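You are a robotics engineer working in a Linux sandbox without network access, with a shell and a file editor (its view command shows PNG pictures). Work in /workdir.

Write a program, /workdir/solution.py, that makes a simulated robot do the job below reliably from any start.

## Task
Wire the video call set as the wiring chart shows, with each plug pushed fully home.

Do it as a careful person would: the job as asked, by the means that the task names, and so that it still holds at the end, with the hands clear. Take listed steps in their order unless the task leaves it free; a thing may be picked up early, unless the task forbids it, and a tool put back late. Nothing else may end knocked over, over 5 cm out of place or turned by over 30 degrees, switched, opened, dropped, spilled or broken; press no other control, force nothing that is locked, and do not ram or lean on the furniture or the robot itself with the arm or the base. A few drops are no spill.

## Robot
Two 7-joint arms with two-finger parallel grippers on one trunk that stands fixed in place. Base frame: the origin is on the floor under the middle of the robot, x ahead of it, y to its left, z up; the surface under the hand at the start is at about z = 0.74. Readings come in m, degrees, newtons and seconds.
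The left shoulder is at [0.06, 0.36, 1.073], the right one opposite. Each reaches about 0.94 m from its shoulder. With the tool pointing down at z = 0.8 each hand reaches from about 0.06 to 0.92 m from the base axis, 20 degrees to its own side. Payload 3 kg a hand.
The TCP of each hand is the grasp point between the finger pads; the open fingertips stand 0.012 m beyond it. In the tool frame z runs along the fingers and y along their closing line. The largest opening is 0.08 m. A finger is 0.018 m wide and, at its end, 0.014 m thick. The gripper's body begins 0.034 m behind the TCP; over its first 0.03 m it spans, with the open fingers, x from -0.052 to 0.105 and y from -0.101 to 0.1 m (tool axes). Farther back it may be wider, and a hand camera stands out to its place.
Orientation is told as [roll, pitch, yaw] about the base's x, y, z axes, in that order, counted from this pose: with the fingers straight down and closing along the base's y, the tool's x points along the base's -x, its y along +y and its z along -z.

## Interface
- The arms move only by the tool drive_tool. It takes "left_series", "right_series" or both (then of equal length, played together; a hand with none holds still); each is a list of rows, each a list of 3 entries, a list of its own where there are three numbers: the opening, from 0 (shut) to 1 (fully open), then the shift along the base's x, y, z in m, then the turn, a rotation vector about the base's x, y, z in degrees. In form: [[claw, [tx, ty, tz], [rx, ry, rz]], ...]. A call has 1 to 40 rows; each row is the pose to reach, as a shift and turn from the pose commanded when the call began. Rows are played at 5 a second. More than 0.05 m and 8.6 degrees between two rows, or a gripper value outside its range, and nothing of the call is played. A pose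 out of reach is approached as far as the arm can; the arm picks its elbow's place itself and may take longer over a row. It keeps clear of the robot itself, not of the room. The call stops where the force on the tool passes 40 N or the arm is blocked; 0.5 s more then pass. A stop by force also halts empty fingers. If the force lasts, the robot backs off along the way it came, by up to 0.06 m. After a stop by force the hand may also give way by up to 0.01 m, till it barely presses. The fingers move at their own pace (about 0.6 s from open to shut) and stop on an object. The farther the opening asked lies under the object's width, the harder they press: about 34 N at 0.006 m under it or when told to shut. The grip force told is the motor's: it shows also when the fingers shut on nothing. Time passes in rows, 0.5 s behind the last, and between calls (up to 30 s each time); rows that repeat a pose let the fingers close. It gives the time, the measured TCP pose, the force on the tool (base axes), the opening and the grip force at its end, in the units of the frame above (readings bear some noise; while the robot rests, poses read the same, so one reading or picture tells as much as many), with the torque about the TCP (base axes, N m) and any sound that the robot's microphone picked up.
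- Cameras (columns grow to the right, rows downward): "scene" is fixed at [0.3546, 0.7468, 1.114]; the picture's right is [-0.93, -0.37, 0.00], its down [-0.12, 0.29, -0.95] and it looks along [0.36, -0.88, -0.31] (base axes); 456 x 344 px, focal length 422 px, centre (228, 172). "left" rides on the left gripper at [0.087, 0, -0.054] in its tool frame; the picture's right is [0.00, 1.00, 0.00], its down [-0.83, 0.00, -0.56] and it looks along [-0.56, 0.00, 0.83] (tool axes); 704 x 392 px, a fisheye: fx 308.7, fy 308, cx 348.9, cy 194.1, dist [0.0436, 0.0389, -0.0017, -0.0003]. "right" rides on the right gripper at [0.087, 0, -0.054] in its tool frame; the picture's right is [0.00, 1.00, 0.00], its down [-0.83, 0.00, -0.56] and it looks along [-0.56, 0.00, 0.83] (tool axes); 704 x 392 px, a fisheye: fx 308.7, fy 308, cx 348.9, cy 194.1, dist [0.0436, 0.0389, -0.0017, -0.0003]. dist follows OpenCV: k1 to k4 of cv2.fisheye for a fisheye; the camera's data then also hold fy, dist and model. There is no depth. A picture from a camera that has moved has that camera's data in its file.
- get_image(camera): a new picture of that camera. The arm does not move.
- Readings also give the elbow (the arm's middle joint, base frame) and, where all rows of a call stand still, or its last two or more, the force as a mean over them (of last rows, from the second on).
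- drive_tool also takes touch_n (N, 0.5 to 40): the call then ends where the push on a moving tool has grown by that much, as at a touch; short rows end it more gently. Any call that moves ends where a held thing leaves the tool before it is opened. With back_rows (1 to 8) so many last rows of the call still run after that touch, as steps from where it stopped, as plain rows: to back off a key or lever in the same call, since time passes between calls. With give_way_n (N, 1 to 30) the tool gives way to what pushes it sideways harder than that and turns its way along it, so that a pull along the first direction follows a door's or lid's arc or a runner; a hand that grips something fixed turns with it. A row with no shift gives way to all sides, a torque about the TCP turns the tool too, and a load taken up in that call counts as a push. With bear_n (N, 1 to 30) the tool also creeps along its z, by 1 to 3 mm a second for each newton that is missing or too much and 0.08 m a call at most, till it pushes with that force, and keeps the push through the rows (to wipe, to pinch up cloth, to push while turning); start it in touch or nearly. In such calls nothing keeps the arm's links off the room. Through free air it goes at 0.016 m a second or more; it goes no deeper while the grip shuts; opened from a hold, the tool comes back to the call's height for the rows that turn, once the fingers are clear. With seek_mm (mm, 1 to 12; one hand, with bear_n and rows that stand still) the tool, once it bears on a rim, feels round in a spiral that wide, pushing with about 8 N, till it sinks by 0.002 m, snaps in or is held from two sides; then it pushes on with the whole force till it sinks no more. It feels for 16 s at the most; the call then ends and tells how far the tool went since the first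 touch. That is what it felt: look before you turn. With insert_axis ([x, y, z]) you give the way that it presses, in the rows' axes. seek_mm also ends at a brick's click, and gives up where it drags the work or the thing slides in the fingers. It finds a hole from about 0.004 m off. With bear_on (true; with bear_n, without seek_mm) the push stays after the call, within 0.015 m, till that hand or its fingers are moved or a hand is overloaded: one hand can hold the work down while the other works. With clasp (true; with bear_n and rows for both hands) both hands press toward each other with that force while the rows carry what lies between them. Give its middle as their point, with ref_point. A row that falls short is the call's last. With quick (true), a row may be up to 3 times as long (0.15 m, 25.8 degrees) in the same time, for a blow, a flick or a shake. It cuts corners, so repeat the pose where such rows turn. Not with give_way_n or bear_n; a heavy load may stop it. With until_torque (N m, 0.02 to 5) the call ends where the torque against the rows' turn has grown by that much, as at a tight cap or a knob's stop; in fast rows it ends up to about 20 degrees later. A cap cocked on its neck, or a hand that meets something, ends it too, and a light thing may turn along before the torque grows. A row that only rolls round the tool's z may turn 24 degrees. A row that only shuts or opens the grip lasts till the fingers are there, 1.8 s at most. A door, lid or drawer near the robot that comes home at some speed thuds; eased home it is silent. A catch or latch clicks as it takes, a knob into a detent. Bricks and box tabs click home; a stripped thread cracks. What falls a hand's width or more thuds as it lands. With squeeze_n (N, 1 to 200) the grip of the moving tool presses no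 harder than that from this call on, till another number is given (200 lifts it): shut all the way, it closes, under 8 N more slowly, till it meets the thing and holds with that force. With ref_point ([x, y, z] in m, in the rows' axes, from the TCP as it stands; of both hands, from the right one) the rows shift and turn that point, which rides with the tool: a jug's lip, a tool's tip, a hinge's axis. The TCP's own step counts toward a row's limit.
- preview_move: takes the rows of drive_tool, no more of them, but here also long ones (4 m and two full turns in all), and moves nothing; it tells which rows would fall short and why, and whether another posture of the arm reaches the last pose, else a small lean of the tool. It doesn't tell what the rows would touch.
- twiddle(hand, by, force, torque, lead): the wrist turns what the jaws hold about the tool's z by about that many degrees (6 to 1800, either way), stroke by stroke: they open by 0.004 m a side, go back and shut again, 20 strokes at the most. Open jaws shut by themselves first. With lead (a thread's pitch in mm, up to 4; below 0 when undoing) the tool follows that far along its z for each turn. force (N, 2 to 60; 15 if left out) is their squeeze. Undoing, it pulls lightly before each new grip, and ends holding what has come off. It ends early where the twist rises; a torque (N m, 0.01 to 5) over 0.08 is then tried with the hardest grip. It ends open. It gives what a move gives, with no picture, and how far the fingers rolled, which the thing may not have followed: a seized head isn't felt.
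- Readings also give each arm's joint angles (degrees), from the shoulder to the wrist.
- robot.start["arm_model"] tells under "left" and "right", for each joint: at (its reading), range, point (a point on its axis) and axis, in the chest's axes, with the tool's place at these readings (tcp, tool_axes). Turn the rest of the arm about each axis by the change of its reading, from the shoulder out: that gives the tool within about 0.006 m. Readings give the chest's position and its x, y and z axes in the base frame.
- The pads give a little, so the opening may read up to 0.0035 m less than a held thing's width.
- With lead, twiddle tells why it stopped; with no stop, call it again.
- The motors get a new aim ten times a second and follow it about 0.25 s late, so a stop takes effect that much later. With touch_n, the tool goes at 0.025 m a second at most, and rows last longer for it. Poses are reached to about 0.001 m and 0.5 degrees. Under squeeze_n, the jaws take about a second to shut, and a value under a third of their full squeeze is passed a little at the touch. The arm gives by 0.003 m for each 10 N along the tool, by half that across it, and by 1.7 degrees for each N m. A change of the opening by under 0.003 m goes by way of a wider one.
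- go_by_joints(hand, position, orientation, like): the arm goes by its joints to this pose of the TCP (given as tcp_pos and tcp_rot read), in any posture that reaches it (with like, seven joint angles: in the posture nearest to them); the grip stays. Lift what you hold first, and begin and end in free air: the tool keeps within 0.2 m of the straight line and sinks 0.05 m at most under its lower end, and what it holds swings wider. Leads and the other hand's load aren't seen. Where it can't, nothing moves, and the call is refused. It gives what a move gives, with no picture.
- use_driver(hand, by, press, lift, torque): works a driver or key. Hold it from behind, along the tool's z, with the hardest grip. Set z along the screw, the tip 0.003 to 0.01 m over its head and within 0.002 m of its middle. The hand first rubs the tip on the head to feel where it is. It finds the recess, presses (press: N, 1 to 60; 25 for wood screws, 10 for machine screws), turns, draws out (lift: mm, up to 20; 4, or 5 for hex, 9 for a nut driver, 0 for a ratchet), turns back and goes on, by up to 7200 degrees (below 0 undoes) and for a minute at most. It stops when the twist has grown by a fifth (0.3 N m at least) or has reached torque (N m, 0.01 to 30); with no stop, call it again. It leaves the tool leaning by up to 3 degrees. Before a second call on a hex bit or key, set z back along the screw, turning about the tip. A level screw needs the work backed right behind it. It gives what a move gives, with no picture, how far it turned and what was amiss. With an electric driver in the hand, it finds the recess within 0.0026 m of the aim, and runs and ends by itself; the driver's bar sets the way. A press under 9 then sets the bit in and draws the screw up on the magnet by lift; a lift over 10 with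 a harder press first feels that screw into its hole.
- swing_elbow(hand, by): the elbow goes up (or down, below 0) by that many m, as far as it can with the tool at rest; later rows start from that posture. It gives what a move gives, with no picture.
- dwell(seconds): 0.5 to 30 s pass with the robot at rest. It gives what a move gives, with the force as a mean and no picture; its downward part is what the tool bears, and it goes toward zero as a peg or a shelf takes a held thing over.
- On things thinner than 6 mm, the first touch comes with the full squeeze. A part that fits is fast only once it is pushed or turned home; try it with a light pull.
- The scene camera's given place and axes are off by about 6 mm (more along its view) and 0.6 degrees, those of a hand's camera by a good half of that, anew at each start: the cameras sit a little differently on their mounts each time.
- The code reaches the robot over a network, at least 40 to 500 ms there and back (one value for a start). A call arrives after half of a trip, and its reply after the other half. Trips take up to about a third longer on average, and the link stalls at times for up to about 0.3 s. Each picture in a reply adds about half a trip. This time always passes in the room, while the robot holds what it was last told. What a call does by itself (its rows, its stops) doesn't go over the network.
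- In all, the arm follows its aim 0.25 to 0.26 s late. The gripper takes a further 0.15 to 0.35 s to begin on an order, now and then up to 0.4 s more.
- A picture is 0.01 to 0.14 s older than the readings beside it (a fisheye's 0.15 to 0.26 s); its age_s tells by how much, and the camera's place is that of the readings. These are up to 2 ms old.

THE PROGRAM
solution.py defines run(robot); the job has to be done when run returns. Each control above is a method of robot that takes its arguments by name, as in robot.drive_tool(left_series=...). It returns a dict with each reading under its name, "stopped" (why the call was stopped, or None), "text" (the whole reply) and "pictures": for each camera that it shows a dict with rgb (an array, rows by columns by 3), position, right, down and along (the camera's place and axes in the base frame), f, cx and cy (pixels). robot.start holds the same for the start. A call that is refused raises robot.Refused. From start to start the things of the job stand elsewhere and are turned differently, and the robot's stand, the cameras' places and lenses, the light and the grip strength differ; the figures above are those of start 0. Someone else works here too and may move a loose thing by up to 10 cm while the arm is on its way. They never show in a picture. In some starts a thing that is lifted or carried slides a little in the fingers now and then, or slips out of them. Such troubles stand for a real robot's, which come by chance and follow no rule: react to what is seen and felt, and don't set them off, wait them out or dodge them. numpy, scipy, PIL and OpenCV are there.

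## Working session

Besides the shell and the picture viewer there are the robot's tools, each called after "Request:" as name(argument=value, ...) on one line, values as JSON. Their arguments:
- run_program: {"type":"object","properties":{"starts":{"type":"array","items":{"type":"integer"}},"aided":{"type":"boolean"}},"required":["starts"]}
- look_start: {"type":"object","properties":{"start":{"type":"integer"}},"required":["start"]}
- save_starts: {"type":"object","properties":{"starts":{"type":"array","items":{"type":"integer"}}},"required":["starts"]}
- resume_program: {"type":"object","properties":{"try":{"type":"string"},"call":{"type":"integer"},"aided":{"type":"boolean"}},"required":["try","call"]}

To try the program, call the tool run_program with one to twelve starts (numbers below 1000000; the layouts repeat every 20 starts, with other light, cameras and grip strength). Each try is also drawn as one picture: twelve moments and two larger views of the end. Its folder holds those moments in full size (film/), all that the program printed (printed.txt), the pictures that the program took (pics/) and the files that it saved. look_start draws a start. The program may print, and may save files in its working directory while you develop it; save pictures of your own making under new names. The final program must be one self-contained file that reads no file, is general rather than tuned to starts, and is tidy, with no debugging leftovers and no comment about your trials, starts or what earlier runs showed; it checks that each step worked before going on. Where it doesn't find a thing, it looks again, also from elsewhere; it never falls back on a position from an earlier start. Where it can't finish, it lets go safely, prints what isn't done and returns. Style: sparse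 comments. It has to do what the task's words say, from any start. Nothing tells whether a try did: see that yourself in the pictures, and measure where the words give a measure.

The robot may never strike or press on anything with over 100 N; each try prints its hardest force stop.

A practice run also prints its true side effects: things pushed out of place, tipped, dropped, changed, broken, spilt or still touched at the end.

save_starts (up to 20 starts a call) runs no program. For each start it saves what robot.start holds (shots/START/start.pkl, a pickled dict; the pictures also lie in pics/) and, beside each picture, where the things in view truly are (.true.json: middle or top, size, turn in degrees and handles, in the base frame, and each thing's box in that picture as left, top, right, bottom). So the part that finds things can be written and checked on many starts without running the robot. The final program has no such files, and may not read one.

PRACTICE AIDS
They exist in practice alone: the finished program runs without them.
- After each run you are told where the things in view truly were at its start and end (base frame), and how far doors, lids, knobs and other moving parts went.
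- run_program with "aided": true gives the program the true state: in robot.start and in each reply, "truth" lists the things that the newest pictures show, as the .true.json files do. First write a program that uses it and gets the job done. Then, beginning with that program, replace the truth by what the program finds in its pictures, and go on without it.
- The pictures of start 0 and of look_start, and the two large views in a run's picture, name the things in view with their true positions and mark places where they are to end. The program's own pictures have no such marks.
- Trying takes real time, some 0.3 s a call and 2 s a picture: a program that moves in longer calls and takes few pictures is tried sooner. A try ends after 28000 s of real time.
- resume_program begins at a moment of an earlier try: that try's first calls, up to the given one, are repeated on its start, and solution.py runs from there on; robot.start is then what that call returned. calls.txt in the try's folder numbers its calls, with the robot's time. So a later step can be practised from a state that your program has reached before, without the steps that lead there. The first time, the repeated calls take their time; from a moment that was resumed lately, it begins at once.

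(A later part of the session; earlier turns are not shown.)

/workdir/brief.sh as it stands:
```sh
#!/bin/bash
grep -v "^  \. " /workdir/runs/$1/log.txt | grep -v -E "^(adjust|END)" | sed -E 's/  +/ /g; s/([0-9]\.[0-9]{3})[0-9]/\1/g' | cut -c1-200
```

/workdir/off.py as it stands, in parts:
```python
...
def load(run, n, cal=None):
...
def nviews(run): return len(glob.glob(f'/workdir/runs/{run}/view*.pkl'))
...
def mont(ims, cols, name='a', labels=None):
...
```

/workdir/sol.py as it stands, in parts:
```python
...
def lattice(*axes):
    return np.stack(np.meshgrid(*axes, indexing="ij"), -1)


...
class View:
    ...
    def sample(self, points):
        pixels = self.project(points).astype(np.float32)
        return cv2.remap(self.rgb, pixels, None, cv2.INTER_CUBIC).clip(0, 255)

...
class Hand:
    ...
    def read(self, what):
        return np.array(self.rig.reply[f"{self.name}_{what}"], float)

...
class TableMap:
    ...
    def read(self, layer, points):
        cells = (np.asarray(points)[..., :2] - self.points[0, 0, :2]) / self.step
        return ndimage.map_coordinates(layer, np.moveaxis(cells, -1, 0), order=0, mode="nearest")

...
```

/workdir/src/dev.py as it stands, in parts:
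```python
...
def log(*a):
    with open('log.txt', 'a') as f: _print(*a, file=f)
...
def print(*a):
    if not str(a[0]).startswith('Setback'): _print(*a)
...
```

Request:
run_program(starts=[0,1,2,3,4,5,6,7,8,9,10,11], aided=true)

```text
start 0: the program ran to its end; ended at 824 s after 442 calls; force stops 1, the hardest at 40 N; side effects: none; picture: runs/011_start0/film.png
truly, at the start (base frame, m): black lead middle [0.739, 0.013, 0.743]; black plug middle [0.766, -0.246, 0.746], turned -174.0 degrees; black plug middle [0.713, 0.274, 0.746], turned 6.0 degrees; green lead middle [0.614, 0.022, 0.743]; green plug middle [0.609, -0.242, 0.746], turned 178.0 degrees; green plug middle [0.619, 0.286, 0.746], turned -1.0 degrees; red lead middle [0.677, -0.024, 0.743]; red plug middle [0.676, 0.238, 0.746], turned 0.0 degrees; red plug middle [0.677, -0.285, 0.746], turned -180.0 degrees; yellow lead middle [0.553, -0.117, 0.743]; yellow plug middle [0.586, 0.143, 0.746], turned -8.0 degrees; yellow plug middle [0.533, -0.38, 0.746], turned 177.0 degrees; white lead middle [0.547, 0.009, 0.744]; white plug middle [0.542, 0.266, 0.746], turned -1.0 degrees; white plug middle [0.643, -0.218, 0.747], turned -132.0 degrees
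truly, at the end (base frame, m): black lead middle [0.638, 0.077, 0.75]; black plug middle [0.778, 0.111, 0.766], turned -72.0 degrees; black plug middle [0.682, 0.218, 0.746], turned -71.0 degrees; green lead middle [0.662, 0.106, 0.752]; green plug middle [0.783, 0.044, 0.766], turned -90.0 degrees; green plug middle [0.783, 0.247, 0.766], turned -90.0 degrees; red lead middle [0.648, -0.085, 0.751]; red plug middle [0.78, -0.028, 0.766], turned -90.0 degrees; red plug middle [0.78, -0.185, 0.766], turned -90.0 degrees; yellow lead middle [0.648, -0.163, 0.754]; yellow plug middle [0.782, -0.064, 0.766], turned -89.0 degrees; yellow plug middle [0.782, -0.269, 0.766], turned -91.0 degrees; white lead middle [0.66, -0.249, 0.755]; white plug middle [0.781, -0.1, 0.766], turned 88.0 degrees; white plug middle [0.781, -0.395, 0.766], turned 89.0 degrees
All five leads are wired as the chart shows.

start 1: the program ran to its end; ended at 1148 s after 556 calls; force stops 0; side effects: none; picture: runs/011_start1/film.png
truly, at the start (base frame, m): black lead middle [0.658, 0.163, 0.743]; black plug middle [0.663, -0.098, 0.746], turned -179.0 degrees; black plug middle [0.652, 0.425, 0.746], turned 1.0 degrees; green lead middle [0.584, 0.097, 0.743]; green plug middle [0.581, -0.167, 0.746], turned 179.0 degrees; green plug middle [0.588, 0.361, 0.746], turned -1.0 degrees; red lead middle [0.73, -0.209, 0.743]; red plug middle [0.72, 0.052, 0.746], turned 2.0 degrees; red plug middle [0.739, -0.471, 0.746], turned -178.0 degrees; yellow lead middle [0.609, -0.1, 0.743]; yellow plug middle [0.647, 0.161, 0.746], turned -8.0 degrees; yellow plug middle [0.57, -0.36, 0.746], turned 172.0 degrees; white lead middle [0.54, -0.005, 0.743]; white plug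 middle [0.528, 0.256, 0.746], turned 2.0 degrees; white plug middle [0.551, -0.267, 0.746], turned -178.0 degrees
truly, at the end (base frame, m): black lead middle [0.647, 0.184, 0.751]; black plug middle [0.73, 0.117, 0.766], turned -88.0 degrees; black plug middle [0.73, 0.365, 0.766], turned -89.0 degrees; green lead middle [0.598, 0.139, 0.751]; green plug middle [0.733, 0.044, 0.766], turned -90.0 degrees; green plug middle [0.733, 0.247, 0.766], turned -90.0 degrees; red lead middle [0.605, -0.14, 0.753]; red plug middle [0.73, -0.028, 0.766], turned -90.0 degrees; red plug middle [0.73, -0.185, 0.766], turned -89.0 degrees; yellow lead middle [0.661, -0.085, 0.758]; yellow plug middle [0.73, -0.063, 0.766], turned -94.0 degrees; yellow plug middle [0.732, -0.268, 0.766], turned -91.0 degrees; white lead middle [0.603, -0.223, 0.751]; white plug middle [0.681, -0.02, 0.75], turned -51.0 degrees; white plug middle [0.728, -0.394, 0.766], turned -93.0 degrees
All five leads are wired as the chart shows.

start 2: the program ran to its end; ended at 862 s after 529 calls; force stops 0; side effects: none; picture: runs/011_start2/film.png
truly, at the start (base frame, m): black lead middle [0.733, 0.067, 0.743]; black plug middle [0.727, -0.194, 0.746], turned 179.0 degrees; black plug middle [0.738, 0.329, 0.746], turned -1.0 degrees; green lead middle [0.689, 0.197, 0.743]; green plug middle [0.641, -0.062, 0.746], turned 169.0 degrees; green plug middle [0.738, 0.456, 0.746], turned -11.0 degrees; red lead middle [0.684, -0.14, 0.743]; red plug middle [0.699, 0.121, 0.746], turned -3.0 degrees; red plug middle [0.669, -0.401, 0.746], turned 177.0 degrees; yellow lead middle [0.616, -0.107, 0.743]; yellow plug middle [0.598, 0.155, 0.746], turned 4.0 degrees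; yellow plug middle [0.634, -0.37, 0.746], turned -176.0 degrees; white lead middle [0.522, 0.003, 0.743]; white plug middle [0.531, 0.265, 0.746], turned -2.0 degrees; white plug middle [0.513, -0.259, 0.746], turned 178.0 degrees
truly, at the end (base frame, m): black lead middle [0.652, 0.235, 0.749]; black plug middle [0.78, 0.119, 0.767], turned -93.0 degrees; black plug middle [0.78, 0.366, 0.766], turned -91.0 degrees; green lead middle [0.667, 0.1, 0.754]; green plug middle [0.783, 0.044, 0.766], turned -89.0 degrees; green plug middle [0.783, 0.247, 0.766], turned -90.0 degrees; red lead middle [0.655, -0.107, 0.752]; red plug middle [0.78, -0.027, 0.766], turned -92.0 degrees; red plug middle [0.78, -0.186, 0.766], turned -88.0 degrees; yellow lead middle [0.692, -0.105, 0.752]; yellow plug middle [0.782, -0.064, 0.766], turned -90.0 degrees; yellow plug middle [0.782, -0.268, 0.766], turned -91.0 degrees; white lead middle [0.627, -0.254, 0.749]; white plug middle [0.453, -0.209, 0.664], turned 124.0 degrees; white plug middle [0.781, -0.395, 0.766], turned -91.0 degrees
Not done: white lead at hub DC

start 3: the program ran to its end; ended at 1001 s after 637 calls; force stops 0; side effects: none; picture: runs/011_start3/film.png
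truly, at the start (base frame, m): black lead middle [0.668, 0.253, 0.743]; black plug middle [0.648, -0.007, 0.746], turned 171.0 degrees; black plug middle [0.678, 0.515, 0.746], turned -2.0 degrees; green lead middle [0.631, 0.155, 0.743]; green plug middle [0.692, -0.102, 0.746], turned -168.0 degrees; green plug middle [0.57, 0.412, 0.746], turned 13.0 degrees; red lead middle [0.676, -0.011, 0.743]; red plug middle [0.714, 0.247, 0.746], turned -9.0 degrees; red plug middle [0.633, -0.27, 0.746], turned 171.0 degrees; yellow lead middle [0.516, 0.067, 0.743]; yellow plug middle [0.525, 0.33, 0.746], turned -2.0 degrees; yellow plug middle [0.507, -0.196, 0.746], turned 178.0 degrees; white lead middle [0.575, -0.038, 0.743]; white plug middle [0.577, 0.224, 0.746], turned 0.0 degrees; white plug middle [0.573, -0.3, 0.746], turned 180.0 degrees
truly, at the end (base frame, m): black lead middle [0.643, 0.278, 0.757]; black plug middle [0.73, 0.217, 0.766], turned -88.0 degrees; black plug middle [0.73, 0.463, 0.767], turned -86.0 degrees; green lead middle [0.632, 0.195, 0.752]; green plug middle [0.733, 0.143, 0.766], turned -88.0 degrees; green plug middle [0.733, 0.347, 0.766], turned -90.0 degrees; red lead middle [0.62, 0.039, 0.75]; red plug middle [0.73, 0.072, 0.766], turned -91.0 degrees; red plug middle [0.73, -0.085, 0.766], turned -90.0 degrees; yellow lead middle [0.628, -0.018, 0.753]; yellow plug middle [0.732, 0.036, 0.766], turned -89.0 degrees; yellow plug middle [0.732, -0.169, 0.766], turned -91.0 degrees; white lead middle [0.663, -0.084, 0.759]; white plug middle [0.73, 0.002, 0.766], turned -96.0 degrees; white plug middle [0.73, -0.292, 0.766], turned -96.0 degrees
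All five leads are wired as the chart shows.

start 4: the program ran to its end; ended at 812 s after 468 calls; force stops 0; side effects: none; picture: runs/011_start4/film.png
truly, at the start (base frame, m): black lead middle [0.712, 0.124, 0.743]; black plug middle [0.708, -0.137, 0.746], turned 180.0 degrees; black plug middle [0.715, 0.386, 0.746], turned -1.0 degrees; green lead middle [0.66, 0.048, 0.743]; green plug middle [0.704, -0.209, 0.746], turned -162.0 degrees; green plug middle [0.649, 0.311, 0.746], turned 5.0 degrees; red lead middle [0.671, -0.068, 0.744]; red plug middle [0.616, 0.188, 0.746], turned 10.0 degrees; red plug middle [0.725, -0.323, 0.746], turned -167.0 degrees; yellow lead middle [0.6, -0.204, 0.744]; yellow plug middle [0.508, 0.038, 0.747], turned 28.0 degrees; yellow plug middle [0.618, -0.462, 0.746], turned 177.0 degrees; white lead middle [0.578, -0.124, 0.743]; white plug middle [0.578, 0.138, 0.746], turned 0.0 degrees; white plug middle [0.58, -0.386, 0.746], turned -180.0 degrees
truly, at the end (base frame, m): black lead middle [0.599, 0.062, 0.75]; black plug middle [0.729, 0.113, 0.766], turned -78.0 degrees; black plug middle [0.509, 0.229, 0.746], turned -14.0 degrees; green lead middle [0.61, 0.106, 0.753]; green plug middle [0.733, 0.044, 0.766], turned -89.0 degrees; green plug middle [0.733, 0.247, 0.766], turned -90.0 degrees; red lead middle [0.615, -0.077, 0.751]; red plug middle [0.73, -0.029, 0.766], turned -88.0 degrees; red plug middle [0.73, -0.185, 0.766], turned -89.0 degrees; yellow lead middle [0.625, -0.112, 0.754]; yellow plug middle [0.732, -0.064, 0.766], turned -91.0 degrees; yellow plug middle [0.732, -0.269, 0.766], turned -91.0 degrees; white lead middle [0.616, -0.189, 0.755]; white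 plug middle [0.599, 0.064, 0.747], turned -16.0 degrees; white plug middle [0.729, -0.393, 0.766], turned -94.0 degrees
All five leads are wired as the chart shows.

start 5: the program ran to its end; ended at 1684 s after 822 calls; force stops 0; side effects: none; picture: runs/011_start5/film.png
truly, at the start (base frame, m): black lead middle [0.71, 0.012, 0.743]; black plug middle [0.768, -0.231, 0.75], turned -144.0 degrees; black plug middle [0.702, 0.27, 0.746], turned 9.0 degrees; green lead middle [0.729, 0.161, 0.743]; green plug middle [0.754, -0.102, 0.746], turned -175.0 degrees; green plug middle [0.706, 0.424, 0.746], turned 5.0 degrees; red lead middle [0.737, -0.167, 0.745]; red plug middle [0.663, 0.078, 0.746], turned 25.0 degrees; red plug middle [0.752, -0.423, 0.746], turned -174.0 degrees; yellow lead middle [0.699, -0.229, 0.744]; yellow plug middle [0.76, 0.027, 0.747], turned -17.0 degrees; yellow plug middle [0.638, -0.485, 0.746], turned 167.0 degrees; white lead middle [0.526, -0.109, 0.743]; white plug middle [0.52, 0.152, 0.746], turned 1.0 degrees; white plug middle [0.531, -0.371, 0.746], turned -179.0 degrees
truly, at the end (base frame, m): black lead middle [0.675, 0.163, 0.752]; black plug middle [0.78, 0.068, 0.766], turned -90.0 degrees; black plug middle [0.78, 0.316, 0.766], turned -91.0 degrees; green lead middle [0.666, 0.068, 0.75]; green plug middle [0.783, -0.007, 0.766], turned -89.0 degrees; green plug middle [0.783, 0.197, 0.766], turned -90.0 degrees; red lead middle [0.687, -0.144, 0.753]; red plug middle [0.579, -0.068, 0.749], turned -159.0 degrees; red plug middle [0.78, -0.235, 0.766], turned -89.0 degrees; yellow lead middle [0.692, -0.158, 0.758]; yellow plug middle [0.782, -0.114, 0.766], turned -90.0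 degrees; yellow plug middle [0.782, -0.318, 0.766], turned -92.0 degrees; white lead middle [0.668, -0.319, 0.75]; white plug middle [0.781, -0.15, 0.766], turned -90.0 degrees; white plug middle [0.78, -0.444, 0.766], turned -91.0 degrees
Not done: red lead at hub USB 2

start 6: the program ran to its end; ended at 1195 s after 684 calls; force stops 0; side effects: none; picture: runs/011_start6/film.png
truly, at the start (base frame, m): black lead middle [0.662, -0.101, 0.743]; black plug middle [0.714, -0.358, 0.746], turned -168.0 degrees; black plug middle [0.621, 0.157, 0.746], turned 6.0 degrees; green lead middle [0.596, 0.024, 0.743]; green plug middle [0.572, -0.239, 0.746], turned 176.0 degrees; green plug middle [0.62, 0.287, 0.746], turned -5.0 degrees; red lead middle [0.579, -0.109, 0.745]; red plug middle [0.558, 0.146, 0.746], turned -10.0 degrees; red plug middle [0.648, -0.359, 0.746], turned -166.0 degrees; yellow lead middle [0.615, -0.231, 0.745]; yellow plug middle [0.651, 0.024, 0.748], turned -18.0 degrees; yellow plug middle [0.601, -0.491, 0.746], turned 173.0 degrees; white lead middle [0.472, -0.153, 0.743]; white plug middle [0.468, 0.108, 0.746], turned 1.0 degrees; white plug middle [0.476, -0.415, 0.746], turned -179.0 degrees
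truly, at the end (base frame, m): black lead middle [0.602, 0.137, 0.752]; black plug middle [0.73, 0.018, 0.766], turned -90.0 degrees; black plug middle [0.73, 0.265, 0.766], turned -91.0 degrees; green lead middle [0.599, 0.04, 0.75]; green plug middle [0.733, -0.056, 0.766], turned -90.0 degrees; green plug middle [0.733, 0.147, 0.766], turned -90.0 degrees; red lead middle [0.632, -0.127, 0.749]; red plug middle [0.729, -0.123, 0.765], turned -103.0 degrees; red plug middle [0.729, -0.282, 0.766], turned -99.0 degrees; yellow lead middle [0.599, -0.261, 0.75]; yellow plug middle [0.733, -0.164, 0.766], turned -90.0 degrees; yellow plug middle [0.732, -0.369, 0.766], turned -90.0 degrees; white lead middle [0.59, -0.304, 0.75]; white plug middle [0.527, -0.062, 0.747], turned -7.0 degrees; white plug middle [0.731, -0.495, 0.766], turned -90.0 degrees
All five leads are wired as the chart shows.

start 7: the program ran to its end; ended at 730 s after 417 calls; force stops 0; side effects: none; picture: runs/011_start7/film.png
truly, at the start (base frame, m): black lead middle [0.667, 0.017, 0.743]; black plug middle [0.668, -0.24, 0.746], turned 167.0 degrees; black plug middle [0.631, 0.274, 0.746], turned 2.0 degrees; green lead middle [0.594, 0.037, 0.743]; green plug middle [0.599, -0.227, 0.746], turned -179.0 degrees; green plug middle [0.589, 0.301, 0.746], turned 1.0 degrees; red lead middle [0.629, -0.112, 0.743]; red plug middle [0.604, 0.147, 0.746], turned 2.0 degrees; red plug middle [0.655, -0.371, 0.746], turned -179.0 degrees; yellow lead middle [0.573, -0.208, 0.743]; yellow plug middle [0.563, 0.055, 0.746], turned 2.0 degrees; yellow plug middle [0.583, -0.471, 0.746], turned -178.0 degrees; white lead middle [0.524, -0.044, 0.743]; white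 plug middle [0.549, 0.216, 0.746], turned -5.0 degrees; white plug middle [0.499, -0.305, 0.746], turned 175.0 degrees
truly, at the end (base frame, m): black lead middle [0.608, 0.16, 0.75]; black plug middle [0.73, 0.068, 0.765], turned -90.0 degrees; black plug middle [0.729, 0.312, 0.766], turned -83.0 degrees; green lead middle [0.626, 0.043, 0.75]; green plug middle [0.733, -0.006, 0.766], turned -90.0 degrees; green plug middle [0.733, 0.197, 0.766], turned -89.0 degrees; red lead middle [0.597, -0.152, 0.75]; red plug middle [0.73, -0.078, 0.764], turned -90.0 degrees; red plug middle [0.73, -0.235, 0.766], turned -90.0 degrees; yellow lead middle [0.603, -0.196, 0.751]; yellow plug middle [0.733, -0.114, 0.766], turned -90.0 degrees; yellow plug middle [0.732, -0.319, 0.766], turned -90.0 degrees; white lead middle [0.61, -0.297, 0.752]; white plug middle [0.731, -0.15, 0.765], turned -90.0 degrees; white plug middle [0.731, -0.445, 0.766], turned -90.0 degrees
All five leads are wired as the chart shows.

start 8: the program ran to its end; ended at 1104 s after 596 calls; force stops 2, the hardest at 40 N; side effects: none; picture: runs/011_start8/film.png
truly, at the start (base frame, m): black lead middle [0.65, 0.029, 0.743]; black plug middle [0.646, -0.231, 0.746], turned -179.0 degrees; black plug middle [0.65, 0.289, 0.746], turned 2.0 degrees; green lead middle [0.634, 0.162, 0.744]; green plug middle [0.687, -0.094, 0.746], turned -163.0 degrees; green plug middle [0.617, 0.426, 0.746], turned 3.0 degrees; red lead middle [0.55, -0.094, 0.744]; red plug middle [0.575, 0.166, 0.746], turned -5.0 degrees; red plug middle [0.513, -0.353, 0.746], turned 168.0 degrees; yellow lead middle [0.512, -0.206, 0.743]; yellow plug middle [0.474, 0.055, 0.746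], turned 8.0 degrees; yellow plug middle [0.549, -0.467, 0.746], turned -172.0 degrees; white lead middle [0.462, 0.034, 0.743]; white plug middle [0.459, 0.295, 0.746], turned 1.0 degrees; white plug middle [0.464, -0.228, 0.746], turned -179.0 degrees
truly, at the end (base frame, m): black lead middle [0.57, 0.167, 0.751]; black plug middle [0.68, 0.068, 0.766], turned -90.0 degrees; black plug middle [0.679, 0.315, 0.765], turned -90.0 degrees; green lead middle [0.555, 0.08, 0.752]; green plug middle [0.683, -0.006, 0.766], turned 91.0 degrees; green plug middle [0.683, 0.197, 0.766], turned 90.0 degrees; red lead middle [0.591, -0.083, 0.752]; red plug middle [0.68, -0.078, 0.765], turned -91.0 degrees; red plug middle [0.68, -0.235, 0.766], turned -91.0 degrees; yellow lead middle [0.585, -0.156, 0.752]; yellow plug middle [0.682, -0.113, 0.766], turned -92.0 degrees; yellow plug middle [0.682, -0.318, 0.766], turned -91.0 degrees; white lead middle [0.621, -0.221, 0.769]; white plug middle [0.674, 0.021, 0.753], turned -61.0 degrees; white plug middle [0.679, -0.442, 0.766], turned -97.0 degrees
All five leads are wired as the chart shows.

start 9: the program ran to its end; ended at 736 s after 444 calls; force stops 0; side effects: none; picture: runs/011_start9/film.png
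truly, at the start (base frame, m): black lead middle [0.659, 0.025, 0.744]; black plug middle [0.682, -0.233, 0.746], turned -172.0 degrees; black plug middle [0.641, 0.284, 0.746], turned 3.0 degrees; green lead middle [0.583, 0.084, 0.743]; green plug middle [0.585, -0.18, 0.746], turned -179.0 degrees; green plug middle [0.58, 0.348, 0.746], turned 1.0 degrees; red lead middle [0.669, -0.021, 0.745]; red plug middle [0.707, 0.236, 0.746], turned -10.0 degrees; red plug middle [0.619, -0.276, 0.746], turned 161.0 degrees; yellow lead middle [0.562, -0.18, 0.743]; yellow plug middle [0.52, 0.08, 0.746], turned 9.0 degrees; yellow plug middle [0.604, -0.44, 0.746], turned -171.0 degrees; white lead middle [0.477, -0.025, 0.743]; white plug middle [0.485, 0.236, 0.746], turned -2.0 degrees; white plug middle [0.468, -0.287, 0.746], turned 178.0 degrees
truly, at the end (base frame, m): black lead middle [0.603, 0.232, 0.75]; black plug middle [0.73, 0.118, 0.766], turned -89.0 degrees; black plug middle [0.73, 0.365, 0.767], turned -89.0 degrees; green lead middle [0.614, 0.103, 0.753]; green plug middle [0.733, 0.044, 0.766], turned -90.0 degrees; green plug middle [0.733, 0.247, 0.766], turned -89.0 degrees; red lead middle [0.597, -0.087, 0.75]; red plug middle [0.73, -0.028, 0.766], turned -90.0 degrees; red plug middle [0.729, -0.184, 0.765], turned -92.0 degrees; yellow lead middle [0.641, -0.1, 0.754]; yellow plug middle [0.732, -0.064, 0.767], turned -90.0 degrees; yellow plug middle [0.732, -0.268, 0.766], turned -92.0 degrees; white lead middle [0.61, -0.247, 0.752]; white plug middle [0.73, -0.1, 0.767], turned -90.0 degrees; white plug middle [0.731, -0.395, 0.766], turned -90.0 degrees
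All five leads are wired as the chart shows.

start 10: the program ran to its end; ended at 1654 s after 918 calls; force stops 0; side effects: none; picture: runs/011_start10/film.png
truly, at the start (base frame, m): black lead middle [0.658, 0.075, 0.743]; black plug middle [0.671, -0.186, 0.746], turned -177.0 degrees; black plug middle [0.644, 0.337, 0.746], turned 3.0 degrees; green lead middle [0.596, -0.06, 0.743]; green plug middle [0.55, -0.319, 0.746], turned 165.0 degrees; green plug middle [0.618, 0.203, 0.746], turned -7.0 degrees; red lead middle [0.712, -0.192, 0.743]; red plug middle [0.717, 0.069, 0.746], turned -1.0 degrees; red plug middle [0.706, -0.454, 0.746], turned 179.0 degrees; yellow lead middle [0.597, -0.237, 0.744]; yellow plug middle [0.538, 0.016, 0.746], turned 7.0 degrees; yellow plug middle [0.636, -0.493, 0.746], turned 180.0 degrees; white lead middle [0.509, -0.025, 0.743]; white plug middle [0.551, 0.233, 0.746], turned -9.0 degrees; white plug middle [0.466, -0.284, 0.746], turned 171.0 degrees
truly, at the end (base frame, m): black lead middle [0.544, 0.216, 0.746]; black plug middle [0.58, 0.074, 0.749], turned -71.0 degrees; black plug middle [0.73, 0.316, 0.766], turned -92.0 degrees; green lead middle [0.597, 0.089, 0.754]; green plug middle [0.733, -0.006, 0.766], turned -90.0 degrees; green plug middle [0.733, 0.197, 0.766], turned -90.0 degrees; red lead middle [0.583, -0.192, 0.748]; red plug middle [0.73, -0.078, 0.766], turned -91.0 degrees; red plug middle [0.501, -0.225, 0.751], turned 73.0 degrees; yellow lead middle [0.612, -0.202, 0.751]; yellow plug middle [0.732, -0.114, 0.766], turned -89.0 degrees; yellow plug middle [0.732, -0.32, 0.766], turned -88.0 degrees; white lead middle [0.61, -0.293, 0.752]; white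 plug middle [0.731, -0.15, 0.765], turned -89.0 degrees; white plug middle [0.731, -0.445, 0.766], turned -91.0 degrees
Not done: black lead at hub VIDEO, red lead at camera USB

start 11: the program ran to its end; ended at 1100 s after 682 calls; force stops 0; side effects: none; picture: runs/011_start11/film.png
truly, at the start (base frame, m): black lead middle [0.726, 0.055, 0.743]; black plug middle [0.703, -0.205, 0.746], turned 175.0 degrees; black plug middle [0.748, 0.316, 0.746], turned -4.0 degrees; green lead middle [0.702, 0.153, 0.743]; green plug middle [0.656, -0.105, 0.746], turned 165.0 degrees; green plug middle [0.714, 0.415, 0.746], turned 1.0 degrees; red lead middle [0.654, -0.05, 0.743]; red plug middle [0.668, 0.207, 0.746], turned -13.0 degrees; red plug middle [0.66, -0.309, 0.746], turned 175.0 degrees; yellow lead middle [0.556, -0.023, 0.743]; yellow plug middle [0.527, 0.238, 0.746], turned 8.0 degrees; yellow plug middle [0.585, -0.285, 0.746], turned -173.0 degrees; white lead middle [0.533, -0.147, 0.743]; white plug middle [0.515, 0.113, 0.746], turned -1.0 degrees; white plug middle [0.551, -0.407, 0.746], turned -178.0 degrees
truly, at the end (base frame, m): black lead middle [0.695, 0.18, 0.754]; black plug middle [0.779, 0.116, 0.766], turned -86.0 degrees; black plug middle [0.78, 0.364, 0.766], turned -88.0 degrees; green lead middle [0.659, 0.098, 0.752]; green plug middle [0.615, 0.009, 0.748], turned 132.0 degrees; green plug middle [0.783, 0.247, 0.766], turned -90.0 degrees; red lead middle [0.671, -0.064, 0.75]; red plug middle [0.78, -0.026, 0.766], turned -94.0 degrees; red plug middle [0.78, -0.185, 0.766], turned -89.0 degrees; yellow lead middle [0.663, -0.124, 0.751]; yellow plug middle [0.782, -0.064, 0.766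], turned -90.0 degrees; yellow plug middle [0.782, -0.269, 0.765], turned -90.0 degrees; white lead middle [0.66, -0.247, 0.751]; white plug middle [0.781, -0.1, 0.765], turned -90.0 degrees; white plug middle [0.781, -0.395, 0.766], turned -91.0 degrees
Not done: green lead at hub SOUND
```

```bash
cd /workdir; cp solution.py sol_v2.py
for i in 0 1 2 3 4 5 6 7 8 9 10 11; do f=runs/011_start$i/log.txt; echo "$i tasks $(grep -c ^TASK $f) setb $(grep -c ^SETB $f) rake $(grep -c ^RAKE $f) relay $(grep -c ^RELAY $f) pop $(grep ^EVENT $f | grep -c pop) push $(grep -c ^PUSH $f) plugged $(grep -c ^PLUGGED $f) real $(grep ^TASK $f | tail -1 | cut -d' ' -f3)"; done; ./brief.sh 011_start0 | tail -26 | cut -c1-170
```

```text
0 tasks 18 setb 1 rake 2 relay 0 pop 1 push 0 plugged 10 real real=1093
1 tasks 23 setb 6 rake 2 relay 0 pop 2 push 0 plugged 11 real real=1622
2 tasks 26 setb 12 rake 0 relay 1 pop 0 push 1 plugged 9 real real=1411
3 tasks 27 setb 6 rake 3 relay 1 pop 0 push 0 plugged 10 real real=1630
4 tasks 17 setb 0 rake 2 relay 0 pop 2 push 0 plugged 11 real real=1268
5 tasks 40 setb 13 rake 7 relay 7 pop 0 push 1 plugged 9 real real=2318
6 tasks 29 setb 8 rake 1 relay 1 pop 2 push 0 plugged 11 real real=1796
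7 tasks 16 setb 2 rake 0 relay 0 pop 1 push 0 plugged 11 real real=1113
8 tasks 22 setb 5 rake 3 relay 0 pop 1 push 0 plugged 10 real real=1639
9 tasks 17 setb 2 rake 0 relay 0 pop 0 push 1 plugged 10 real real=1089
10 tasks 37 setb 16 rake 1 relay 0 pop 0 push 0 plugged 8 real real=2217
11 tasks 28 setb 8 rake 1 relay 0 pop 2 push 1 plugged 11 real real=1738
 fit [117] black [-0.006 0.108 0.025] yaw 1 pitch -0.4 sc 0.52 moved [ 9.6 -1.6 -0.2] [ 0.9 0. -0.4] TRUEERR [12. 5.4 -0.3] yaw -17 tilt 90
INSPECTED hub VIDEO True 10
 fit [118] green [-0.015 0.239 0.026 ] yaw 0 pitch -0.2 sc 0.93 moved [0.3 0. 0. ] [ 0.2 0. -0.2] TRUEERR [ 0. 0.2 -0. ] yaw 0 tilt 90
INSPECTED speakerphone IN True 10
 fit [119] black [0.009 0.356 0.026] yaw -0 pitch 0.0 sc 0.51 moved [25.9 -0.2 0.1] [-0.1 -0.2 0. ] TRUEERR [123.6 147.2 20. ] yaw -19 tilt 90
INSPECTED monitor VIDEO True 10
 fit [120] white [-0.016 -0.403 0.026] yaw 0 pitch -0.0 sc 0.95 moved [ 0.2 -0.2 0.1] [ 0.4 -0. -0. ] TRUEERR [0.1 0.1 0. ] yaw 1 tilt 89
INSPECTED power DC True 10
 fit [121] yellow [-0.016 -0.276 0.026 ] yaw 0 pitch 0.2 sc 0.94 moved [-0.4 0.1 -0. ] [ 0.4 -0.2 0.2] TRUEERR [-0. 0.4 -0.1] yaw 1 tilt 90
INSPECTED router NET 1 True 10
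 fit [122] red [-0.016 -0.192 0.026 ] yaw -1 pitch -0.4 sc 0.95 moved [-0.1 0.2 0. ] [-0.7 0.2 -0.4] TRUEERR [ 0.5 0.5 -0.1] yaw -1 tilt 91
INSPECTED camera USB True 10
 fit [123] white [-0.015 -0.107 0.026 ] yaw -0 pitch -0.3 sc 0.95 moved [0.5 0.3 0. ] [-0.1 -0.1 -0.3] TRUEERR [ 0.5 0.5 -0. ] yaw 2 tilt 91
INSPECTED hub DC True 10
 fit [124] yellow [-0.016 -0.072 0.026 ] yaw -0 pitch 0.0 sc 0.94 moved [-0.9 -0.2 0. ] [-0. 0.2 0. ] TRUEERR [-0.5 0. -0.1] yaw -1 tilt 90
INSPECTED hub NET True 10
 fit [125] red [-0.016 -0.036 0.026] yaw 1 pitch 0.3 sc 0.93 moved [-0.2 -0.5 0.1] [ 0.7 -0.1 0.3] TRUEERR [ 0.2 -0.3 -0. ] yaw 1 tilt 89
INSPECTED hub USB 2 True 10
 fit [126] green [-0.016 0.035 0.026 ] yaw 0 pitch -0.0 sc 0.91 moved [-0.4 -0.1 -0. ] [ 0. 0. -0.] TRUEERR [-0.5 0. -0.1] yaw 0 tilt 90
INSPECTED hub SOUND True 10
 fit [127] black [-0.014 0.107 0.025] yaw 1 pitch -0.1 sc 0.55 moved [ 1.9 -2.6 -0.4] [ 0.6 -0.1 -0.1] TRUEERR [ 4.4 4.5 -0.5] yaw -17 tilt 90
INSPECTED hub VIDEO True 10
 fit [128] green [-0.016 0.239 0.026 ] yaw 0 pitch -0.2 sc 0.94 moved [-0. -0.1 0. ] [ 0.2 -0. -0.2] TRUEERR [-0.2 0.2 -0. ] yaw 0 tilt 90
INSPECTED speakerphone IN True 10
 fit [129] black [0.010 0.357 0.026] yaw 0 pitch -0.1 sc 0.53 moved [26.5 0.1 0.1] [ 0.1 -0.2 -0.1] TRUEERR [124.6 147.2 20. ] yaw -19 tilt 90
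INSPECTED monitor VIDEO True 10
```

```bash
cd /workdir && cat > last.py <<'E'
from off import *
import sys
ims=[];lab=[];res=.0022
for run in sorted(glob.glob(f'runs/{sys.argv[1]}_*'),key=lambda r:int(r.split('start')[1])):
    run=run[5:]
    for n in range(nviews(run)-1,14,-1):
        d=pickle.load(open(f'runs/{run}/view{n:03d}.pkl','rb'))
        if d['tool'][0][2]>1.0 and d['name']=='left':
            ims.append(np.hstack([load(run,k).sample(lattice(np.arange(.04,-.33,-res),ys,[.004])[:,:,0]) for k,ys in ((n,np.arange(.48,0,-res)),(n+1,np.arange(0,-.5,-res)))])); lab.append(f'{run} {n}'); break
mont(ims,3,labels=lab)
E
python3 last.py 011; for i in 0 1 4 6 7 8 11; do echo "== $i"; grep -E "^(TASK|EVENT|PLUGGED|SETB)" runs/011_start$i/log.txt | grep -B1 -A1 "EVENT.*pop" | cut -c1-110 | sed -E 's/real=[0-9]+ //'; done
```

```text
== 0
TASK t=701.6 view 105 hub USB 2 red [-0.1435  0.1725  0.006 ] yaw 53 pitch 0.0 sc 0.99
EVENT 728.1 pop 
PLUGGED hub USB 2
== 1
TASK t=479.2 view 67 hub SOUND green [-0.1765 -0.186   0.006 ] yaw -68 pitch 0.0 sc 0.78
EVENT 514.9 pop 
TASK t=555.7 view 79 hub VIDEO black [-0.127 -0.096  0.006] yaw -112 pitch 0.0 sc 0.88
--
TASK t=626.5 view 89 hub VIDEO black [-0.1225 -0.093   0.006 ] yaw -90 pitch 0.0 sc 0.91
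EVENT 661.3 pop 
PLUGGED hub VIDEO
== 4
TASK t=533.0 view 82 hub SOUND green [-0.0985 -0.2055  0.006 ] yaw -75 pitch 0.0 sc 0.76
EVENT 556.2 pop, pop 
TASK t=591.5 view 94 hub USB 2 red [-0.172   0.1605  0.006 ] yaw 68 pitch 0.0 sc 0.99
EVENT 615.7 pop 
PLUGGED hub USB 2
== 6
TASK t=589.2 view 92 hub SOUND green [-0.155  -0.1845  0.006 ] yaw -75 pitch 0.0 sc 0.96
EVENT 612.8 pop 
TASK t=646.7 view 104 hub SOUND green [-0.23  -0.168  0.006] yaw -83 pitch 0.0 sc 0.95
--
TASK t=941.0 view 150 hub VIDEO black [-0.1865 -0.03    0.006 ] yaw -83 pitch 0.0 sc 0.88
EVENT 969.3 pop 
SETBACK the black plug has slid in the fingers
== 7
TASK t=430.7 view 73 hub USB 2 red [-0.1405  0.2215  0.006 ] yaw 90 pitch 0.0 sc 0.80
EVENT 454.4 pop 
TASK t=493.6 view 85 hub SOUND green [-0.2185 -0.131   0.006 ] yaw -68 pitch 0.0 sc 0.96
== 8
TASK t=922.0 view 124 hub SOUND green [-0.119  -0.1595  0.006 ] yaw -75 pitch 0.0 sc 0.96
EVENT 946.1 pop 
PLUGGED hub SOUND
== 11
TASK t=524.6 view 84 hub SOUND green [-0.1715 -0.123   0.006 ] yaw -120 pitch 0.0 sc 0.95
EVENT 547.6 pop 
SETBACK the plug at router NET 1 could not be gripped
TASK t=605.8 view 98 None yellow [-0.0095 -0.273   0.0065] yaw -8 pitch 0.0 sc 0.98
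EVENT 627.7 pop 
TASK t=661.0 view 110 None yellow [-0.035  -0.312   0.0065] yaw -38 pitch 0.0 sc 0.98
```

View /workdir/v/a.png

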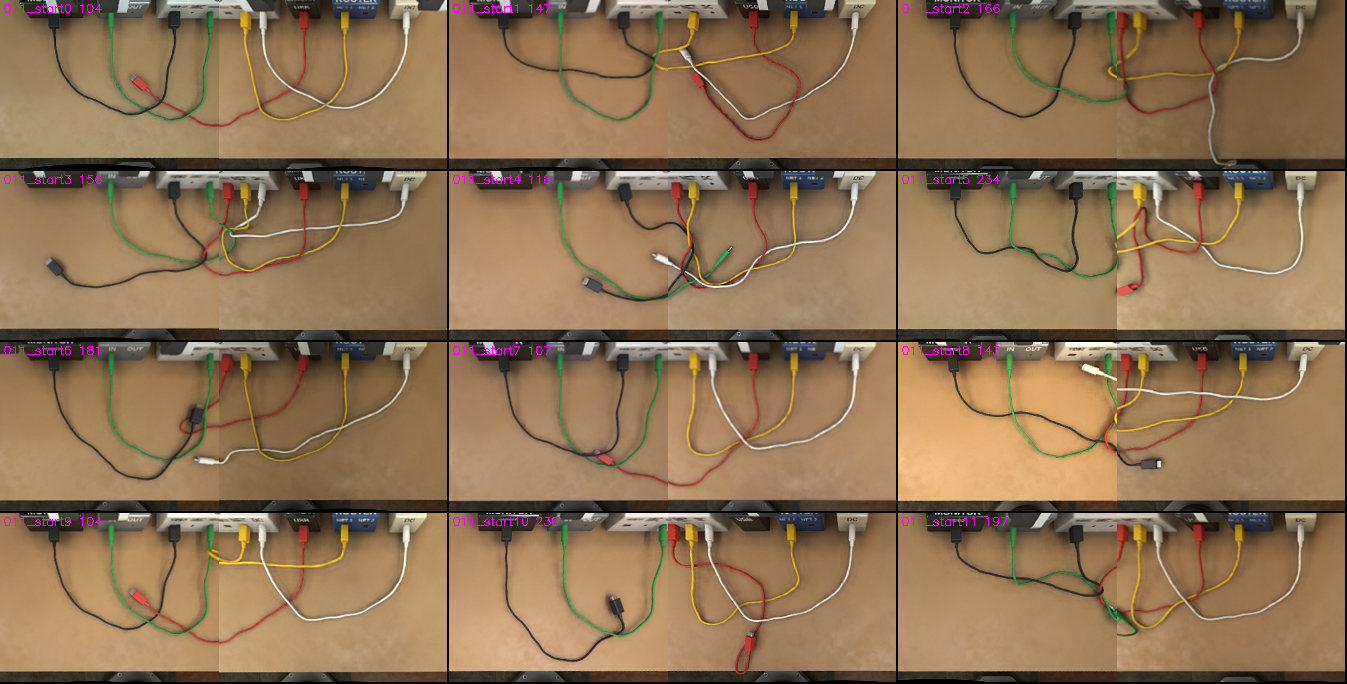

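```bash
cd /workdir
cat > stat.py <<'E'
import glob,re,sys
from collections import Counter
C=Counter()
for f in sorted(glob.glob(f'runs/{sys.argv[1]}_*/log.txt')):
    for t in open(f).read().split('\nTASK')[1:]:
        t=re.split(r'\nEND',t)[0]
        g=re.search(r'\nGRASP \w+ (\w+)|\n(RAKE)',t); s=re.search(r'\nSETBACK (.*)',t)
        k=(g.group(1) or g.group(2)) if g else '-'
        C[k,re.sub(r'black|green|red|yellow|white|\d+|left |right |into .*','',s.group(1))[:60] if s else 'ok']+=1
for k in sorted(C): print(C[k],*k)
E
mv stat.py tally.py; python3 tally.py 011
cat > story.py <<'E'
import re,sys
for a in sys.argv[1:]:
    run,*r=a.split(':'); lo,hi=(list(map(int,r))+[0,999][len(r):])
    print('==',run)
    for t in open(f'runs/{run}/log.txt').read().split('\nTASK')[1:]:
        h=re.match(r' t=\S+ real=\S+ view (\d+) (.*?) \[(.*?)\] yaw (\S+) pitch \S+ sc (\S+)',t)
        if not lo<=int(h[1])<=hi: continue
        p=[round(float(x)*1000) for x in h[3].split()]
        o=f"{h[1]} {h[2]} {p[0]},{p[1]} y{h[4]} s{h[5]}"
        for l in t.split('\n'):
            if l.startswith('GRASP'): o+=' |'+l.split()[1][0]+' '+l.split()[2][:4]+' '+l.split()[4][:3]
            elif l.startswith('  gap'): o+=' g'+l.split()[3]
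            elif l.startswith(('RAKE','RELAY','PUSH','PLUGGED','CRASH')): o+=' '+l.split()[0]
            elif l.startswith('NOTE'): o+=' '+l[5:]
            elif l.startswith('EVENT'): o+=' !'+('pop' if 'pop' in l else 'thud' if 'thud' in l else 'force')
            elif l.startswith('SETBACK'): o+=' X:'+re.sub(r'the |black |green |red |yellow |white |plug |lead |stopped in row.*?: ','',l[8:])[:24]
        print(o)
E
python3 story.py 011_start2:90 011_start5 011_start10:90 011_start11:80
```

```text
24 - the  plug is no longer where it was seen
22 RAKE ok
62 body ok
4 body the fingers did not close on the  lead alone
5 body the fingers met something beside the  lead
18 cable ok
1 cable the fingers met something beside the  lead
121 inserting ok
1 inserting stopped in row  (hand): the held thing the tool; the command
14 inserting the  plug has slid in the fingers
6 inserting the  plug would not go 
16 inserting the fingers did not close on the  lead alone
6 inserting the fingers met something beside the  lead
== 011_start2
94 hub USB 2 red -133,104 y60 s0.92 |r inse 0.5 g-1.0 PLUGGED
100 hub DC white -331,-112 y171 s0.00 |r cabl 3.6 g-1.7 !thud !thud
104 hub DC white -330,-217 y-170 s0.00 X:is no longer where it wa
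108 hub DC white -325,-216 y-172 s0.00 X:is no longer where it wa
112 hub DC white -330,-216 y-172 s0.00 X:is no longer where it wa
116 hub DC white -324,-215 y-172 s0.00 X:is no longer where it wa
120 hub DC white -325,-216 y-172 s0.00 X:is no longer where it wa
124 hub DC white -325,-216 y-172 s0.00 X:is no longer where it wa
128 hub DC white -325,-215 y-173 s0.00 X:is no longer where it wa
132 hub DC white -330,-216 y-172 s0.00 X:is no longer where it wa
136 hub DC white -330,-216 y-172 s0.00 X:is no longer where it wa
140 hub DC white -331,-216 y-172 s0.00 X:is no longer where it wa
144 hub DC white -325,-216 y-172 s0.00 X:is no longer where it wa PUSH
== 011_start5
16 None red -44,-384 y-83 s0.99 |r body 3.0 g-0.5
21 None green -44,-57 y-83 s0.97 |r body 3.0 g-1.2
26 power DC white -268,-330 y-90 s0.84 |r inse 0.4 g-1.3 PLUGGED
32 router NET 1 yellow -160,-446 y-105 s0.98 |r inse 0.5 g-1.0 PLUGGED
38 speakerphone IN green -80,426 y98 s0.95 |l inse 1.0 g-1.4 PLUGGED
44 monitor VIDEO black -96,314 y82 s0.98 |l inse 0.9 g-0.3 X:would not go into monito PUSH X:at monitor VIDEO could n
53 monitor VIDEO black -146,362 y15 s0.96 |l inse 1.9 g-0.6 PLUGGED
59 camera USB red -106,-381 y-98 s0.75 RAKE
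63 camera USB red -179,-372 y-112 s0.96 |r body 2.8 X:fingers met something be
68 camera USB red -180,-369 y-112 s0.98 |r body 4.3 g-0.6
73 camera USB red -212,-328 y-90 s0.99 |r inse 0.5 g-0.6 PLUGGED
79 hub VIDEO black -118,-108 y-98 s0.94 RELAY |r body 2.8 g-0.7
84 hub DC white -258,6 y142 s0.84 |r body 2.1 g-1.0
89 hub DC white -248,-40 y142 s0.84 |r body 2.1 g-1.1
94 hub DC white -224,-56 y128 s0.85 |r inse 1.5 g-0.8 PLUGGED
100 hub NET yellow -232,114 y98 s0.97 |r inse 1.3 g-0.5 PLUGGED
106 hub SOUND green -144,-98 y-45 s0.98 |r inse 0.6 g-1.0 PLUGGED
112 hub VIDEO black -128,17 y-74 s0.00 X:is no longer where it wa
116 hub VIDEO black -127,20 y-75 s0.00 X:is no longer where it wa
120 hub VIDEO black -93,19 y-44 s0.00 X:is no longer where it wa
124 hub USB 2 red 19,-226 y-90 s0.89 X:is no longer where it wa
128 hub VIDEO black -130,21 y-77 s0.00 X:is no longer where it wa
132 hub USB 2 red -90,8 y128 s0.82 RAKE
136 hub USB 2 red -140,-9 y165 s0.95 |r body 2.1 g-0.5
141 hub USB 2 red -188,-33 y142 s0.98 |r body 2.1 g2.5
146 hub USB 2 red -185,-62 y142 s0.98 |r body 2.1 g2.1
151 hub VIDEO black -46,-80 y180 s0.71 RELAY RAKE
155 hub USB 2 red -198,-70 y128 s0.98 |r inse 1.6 X:fingers did not close on
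160 hub VIDEO black -46,-81 y180 s0.72 RELAY RAKE
164 hub USB 2 red -198,-69 y128 s0.97 |r body 2.1 X:fingers did not close on
169 hub VIDEO black -46,-80 y180 s0.71 RELAY RAKE
173 hub USB 2 red -198,-69 y128 s0.97 |r inse 3.2 X:fingers did not close on
178 hub VIDEO black -46,-81 y180 s0.75 RELAY RAKE
182 hub VIDEO black -44,-80 y180 s0.70 RELAY RAKE
186 hub USB 2 red -198,-69 y135 s0.98 |r body 3.6 g2.5
191 hub USB 2 red -224,-10 y105 s0.91 |r inse 2.2 X:fingers did not close on
196 hub VIDEO black -66,-80 y-83 s0.92 RELAY |r cabl 4.9 g-0.7
200 hub USB 2 red -222,-4 y112 s0.91 |r body 3.6 g1.9
205 hub VIDEO black -161,22 y-83 s0.96 |l inse 1.1 g-0.3 PLUGGED
211 hub USB 2 red -221,-21 y112 s0.98 |r inse 2.3 X:fingers did not close on
== 011_start10
90 camera USB red -144,-183 y0 s0.93 |r inse 2.0 X:fingers did not close on
95 hub USB 2 red -88,104 y142 s0.98 |r body 2.1 g-0.8
100 camera USB red -144,-183 y0 s0.88 |r inse 3.5 X:fingers did not close on
105 hub USB 2 red -144,136 y120 s0.98 |l inse 2.2 g-0.5 PLUGGED
111 hub VIDEO black -80,-96 y-83 s0.98 |r cabl 4.5 g-1.1
115 hub VIDEO black -122,-76 y-90 s0.98 |l inse 0.4 g-0.6 X:would not go into hub VI
124 hub NET yellow -292,80 y120 s0.90 |r inse 1.6 g-0.8 PLUGGED
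130 hub VIDEO black -110,105 y0 s0.97 |l inse 1.9 X:fingers did not close on
135 hub VIDEO black -110,105 y0 s0.96 |l body 2.1 g1.5
140 hub DC white -264,20 y120 s0.91 |r inse 1.2 g-1.3 PLUGGED
146 hub SOUND green -202,-174 y-75 s0.93 |r inse 0.4 g-1.3 PLUGGED
152 hub VIDEO black -146,82 y7 s0.95 |l inse 1.9 g0.8 X:has slid in fingers
160 hub VIDEO black -144,112 y7 s0.96 |l body 2.1 g1.0
165 hub VIDEO black -158,153 y22 s0.97 |l inse 1.9 X:fingers did not close on
170 hub VIDEO black -158,153 y22 s0.98 |l body 2.1 g1.4
175 hub VIDEO black -164,114 y15 s0.97 |l inse 1.9 X:fingers did not close on
180 hub VIDEO black -164,114 y15 s0.96 |l body 2.1 g1.1
185 camera USB red -174,-236 y0 s0.74 |r cabl 3.6 g-1.0
189 camera USB red -250,-218 y-22 s0.77 |r inse 2.0 X:fingers did not close on
194 hub VIDEO black -152,158 y22 s0.97 |l inse 1.9 X:fingers did not close on
199 hub VIDEO black -154,158 y22 s0.97 |l body 2.1 g0.5
204 camera USB red -251,-218 y-22 s0.76 |r inse 3.5 X:fingers did not close on
209 camera USB red -251,-218 y-22 s0.76 |r cabl 3.6 g-1.3
== 011_start11
84 hub SOUND green -172,-123 y-120 s0.95 |l body 2.8 g-1.5 !pop PUSH X:at router NET 1 could no
98 None yellow -10,-273 y-8 s0.98 |r body 3.0 g-0.5 !pop
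110 None yellow -35,-312 y-38 s0.98 |r body 3.0 g-0.8
115 router NET 1 yellow -98,-334 y-60 s0.99 |r inse 0.4 g-0.5 PLUGGED
121 hub NET yellow -125,15 y15 s0.84 |r inse 1.1 g-0.4 PLUGGED
127 hub SOUND green -263,-28 y-142 s0.98 |l body 2.1 g-1.7
132 hub SOUND green -264,-38 y-120 s0.98 |l inse 1.3 g-0.8 X:would not go into hub SO
141 hub SOUND green -94,-18 y98 s0.91 RAKE
145 hub SOUND green -154,-21 y38 s0.99 |l body 2.4 g-1.5
150 hub SOUND green -184,3 y53 s0.83 X:is no longer where it wa
154 hub SOUND green -184,2 y60 s0.84 X:is no longer where it wa
158 hub SOUND green -182,4 y53 s0.84 X:is no longer where it wa
162 hub SOUND green -182,3 y53 s0.87 |l body 2.7 g-1.0
167 hub SOUND green -186,0 y60 s0.88 X:is no longer where it wa
171 hub SOUND green -186,-2 y60 s0.84 X:is no longer where it wa
175 hub SOUND green -186,-2 y60 s0.86 X:is no longer where it wa
```

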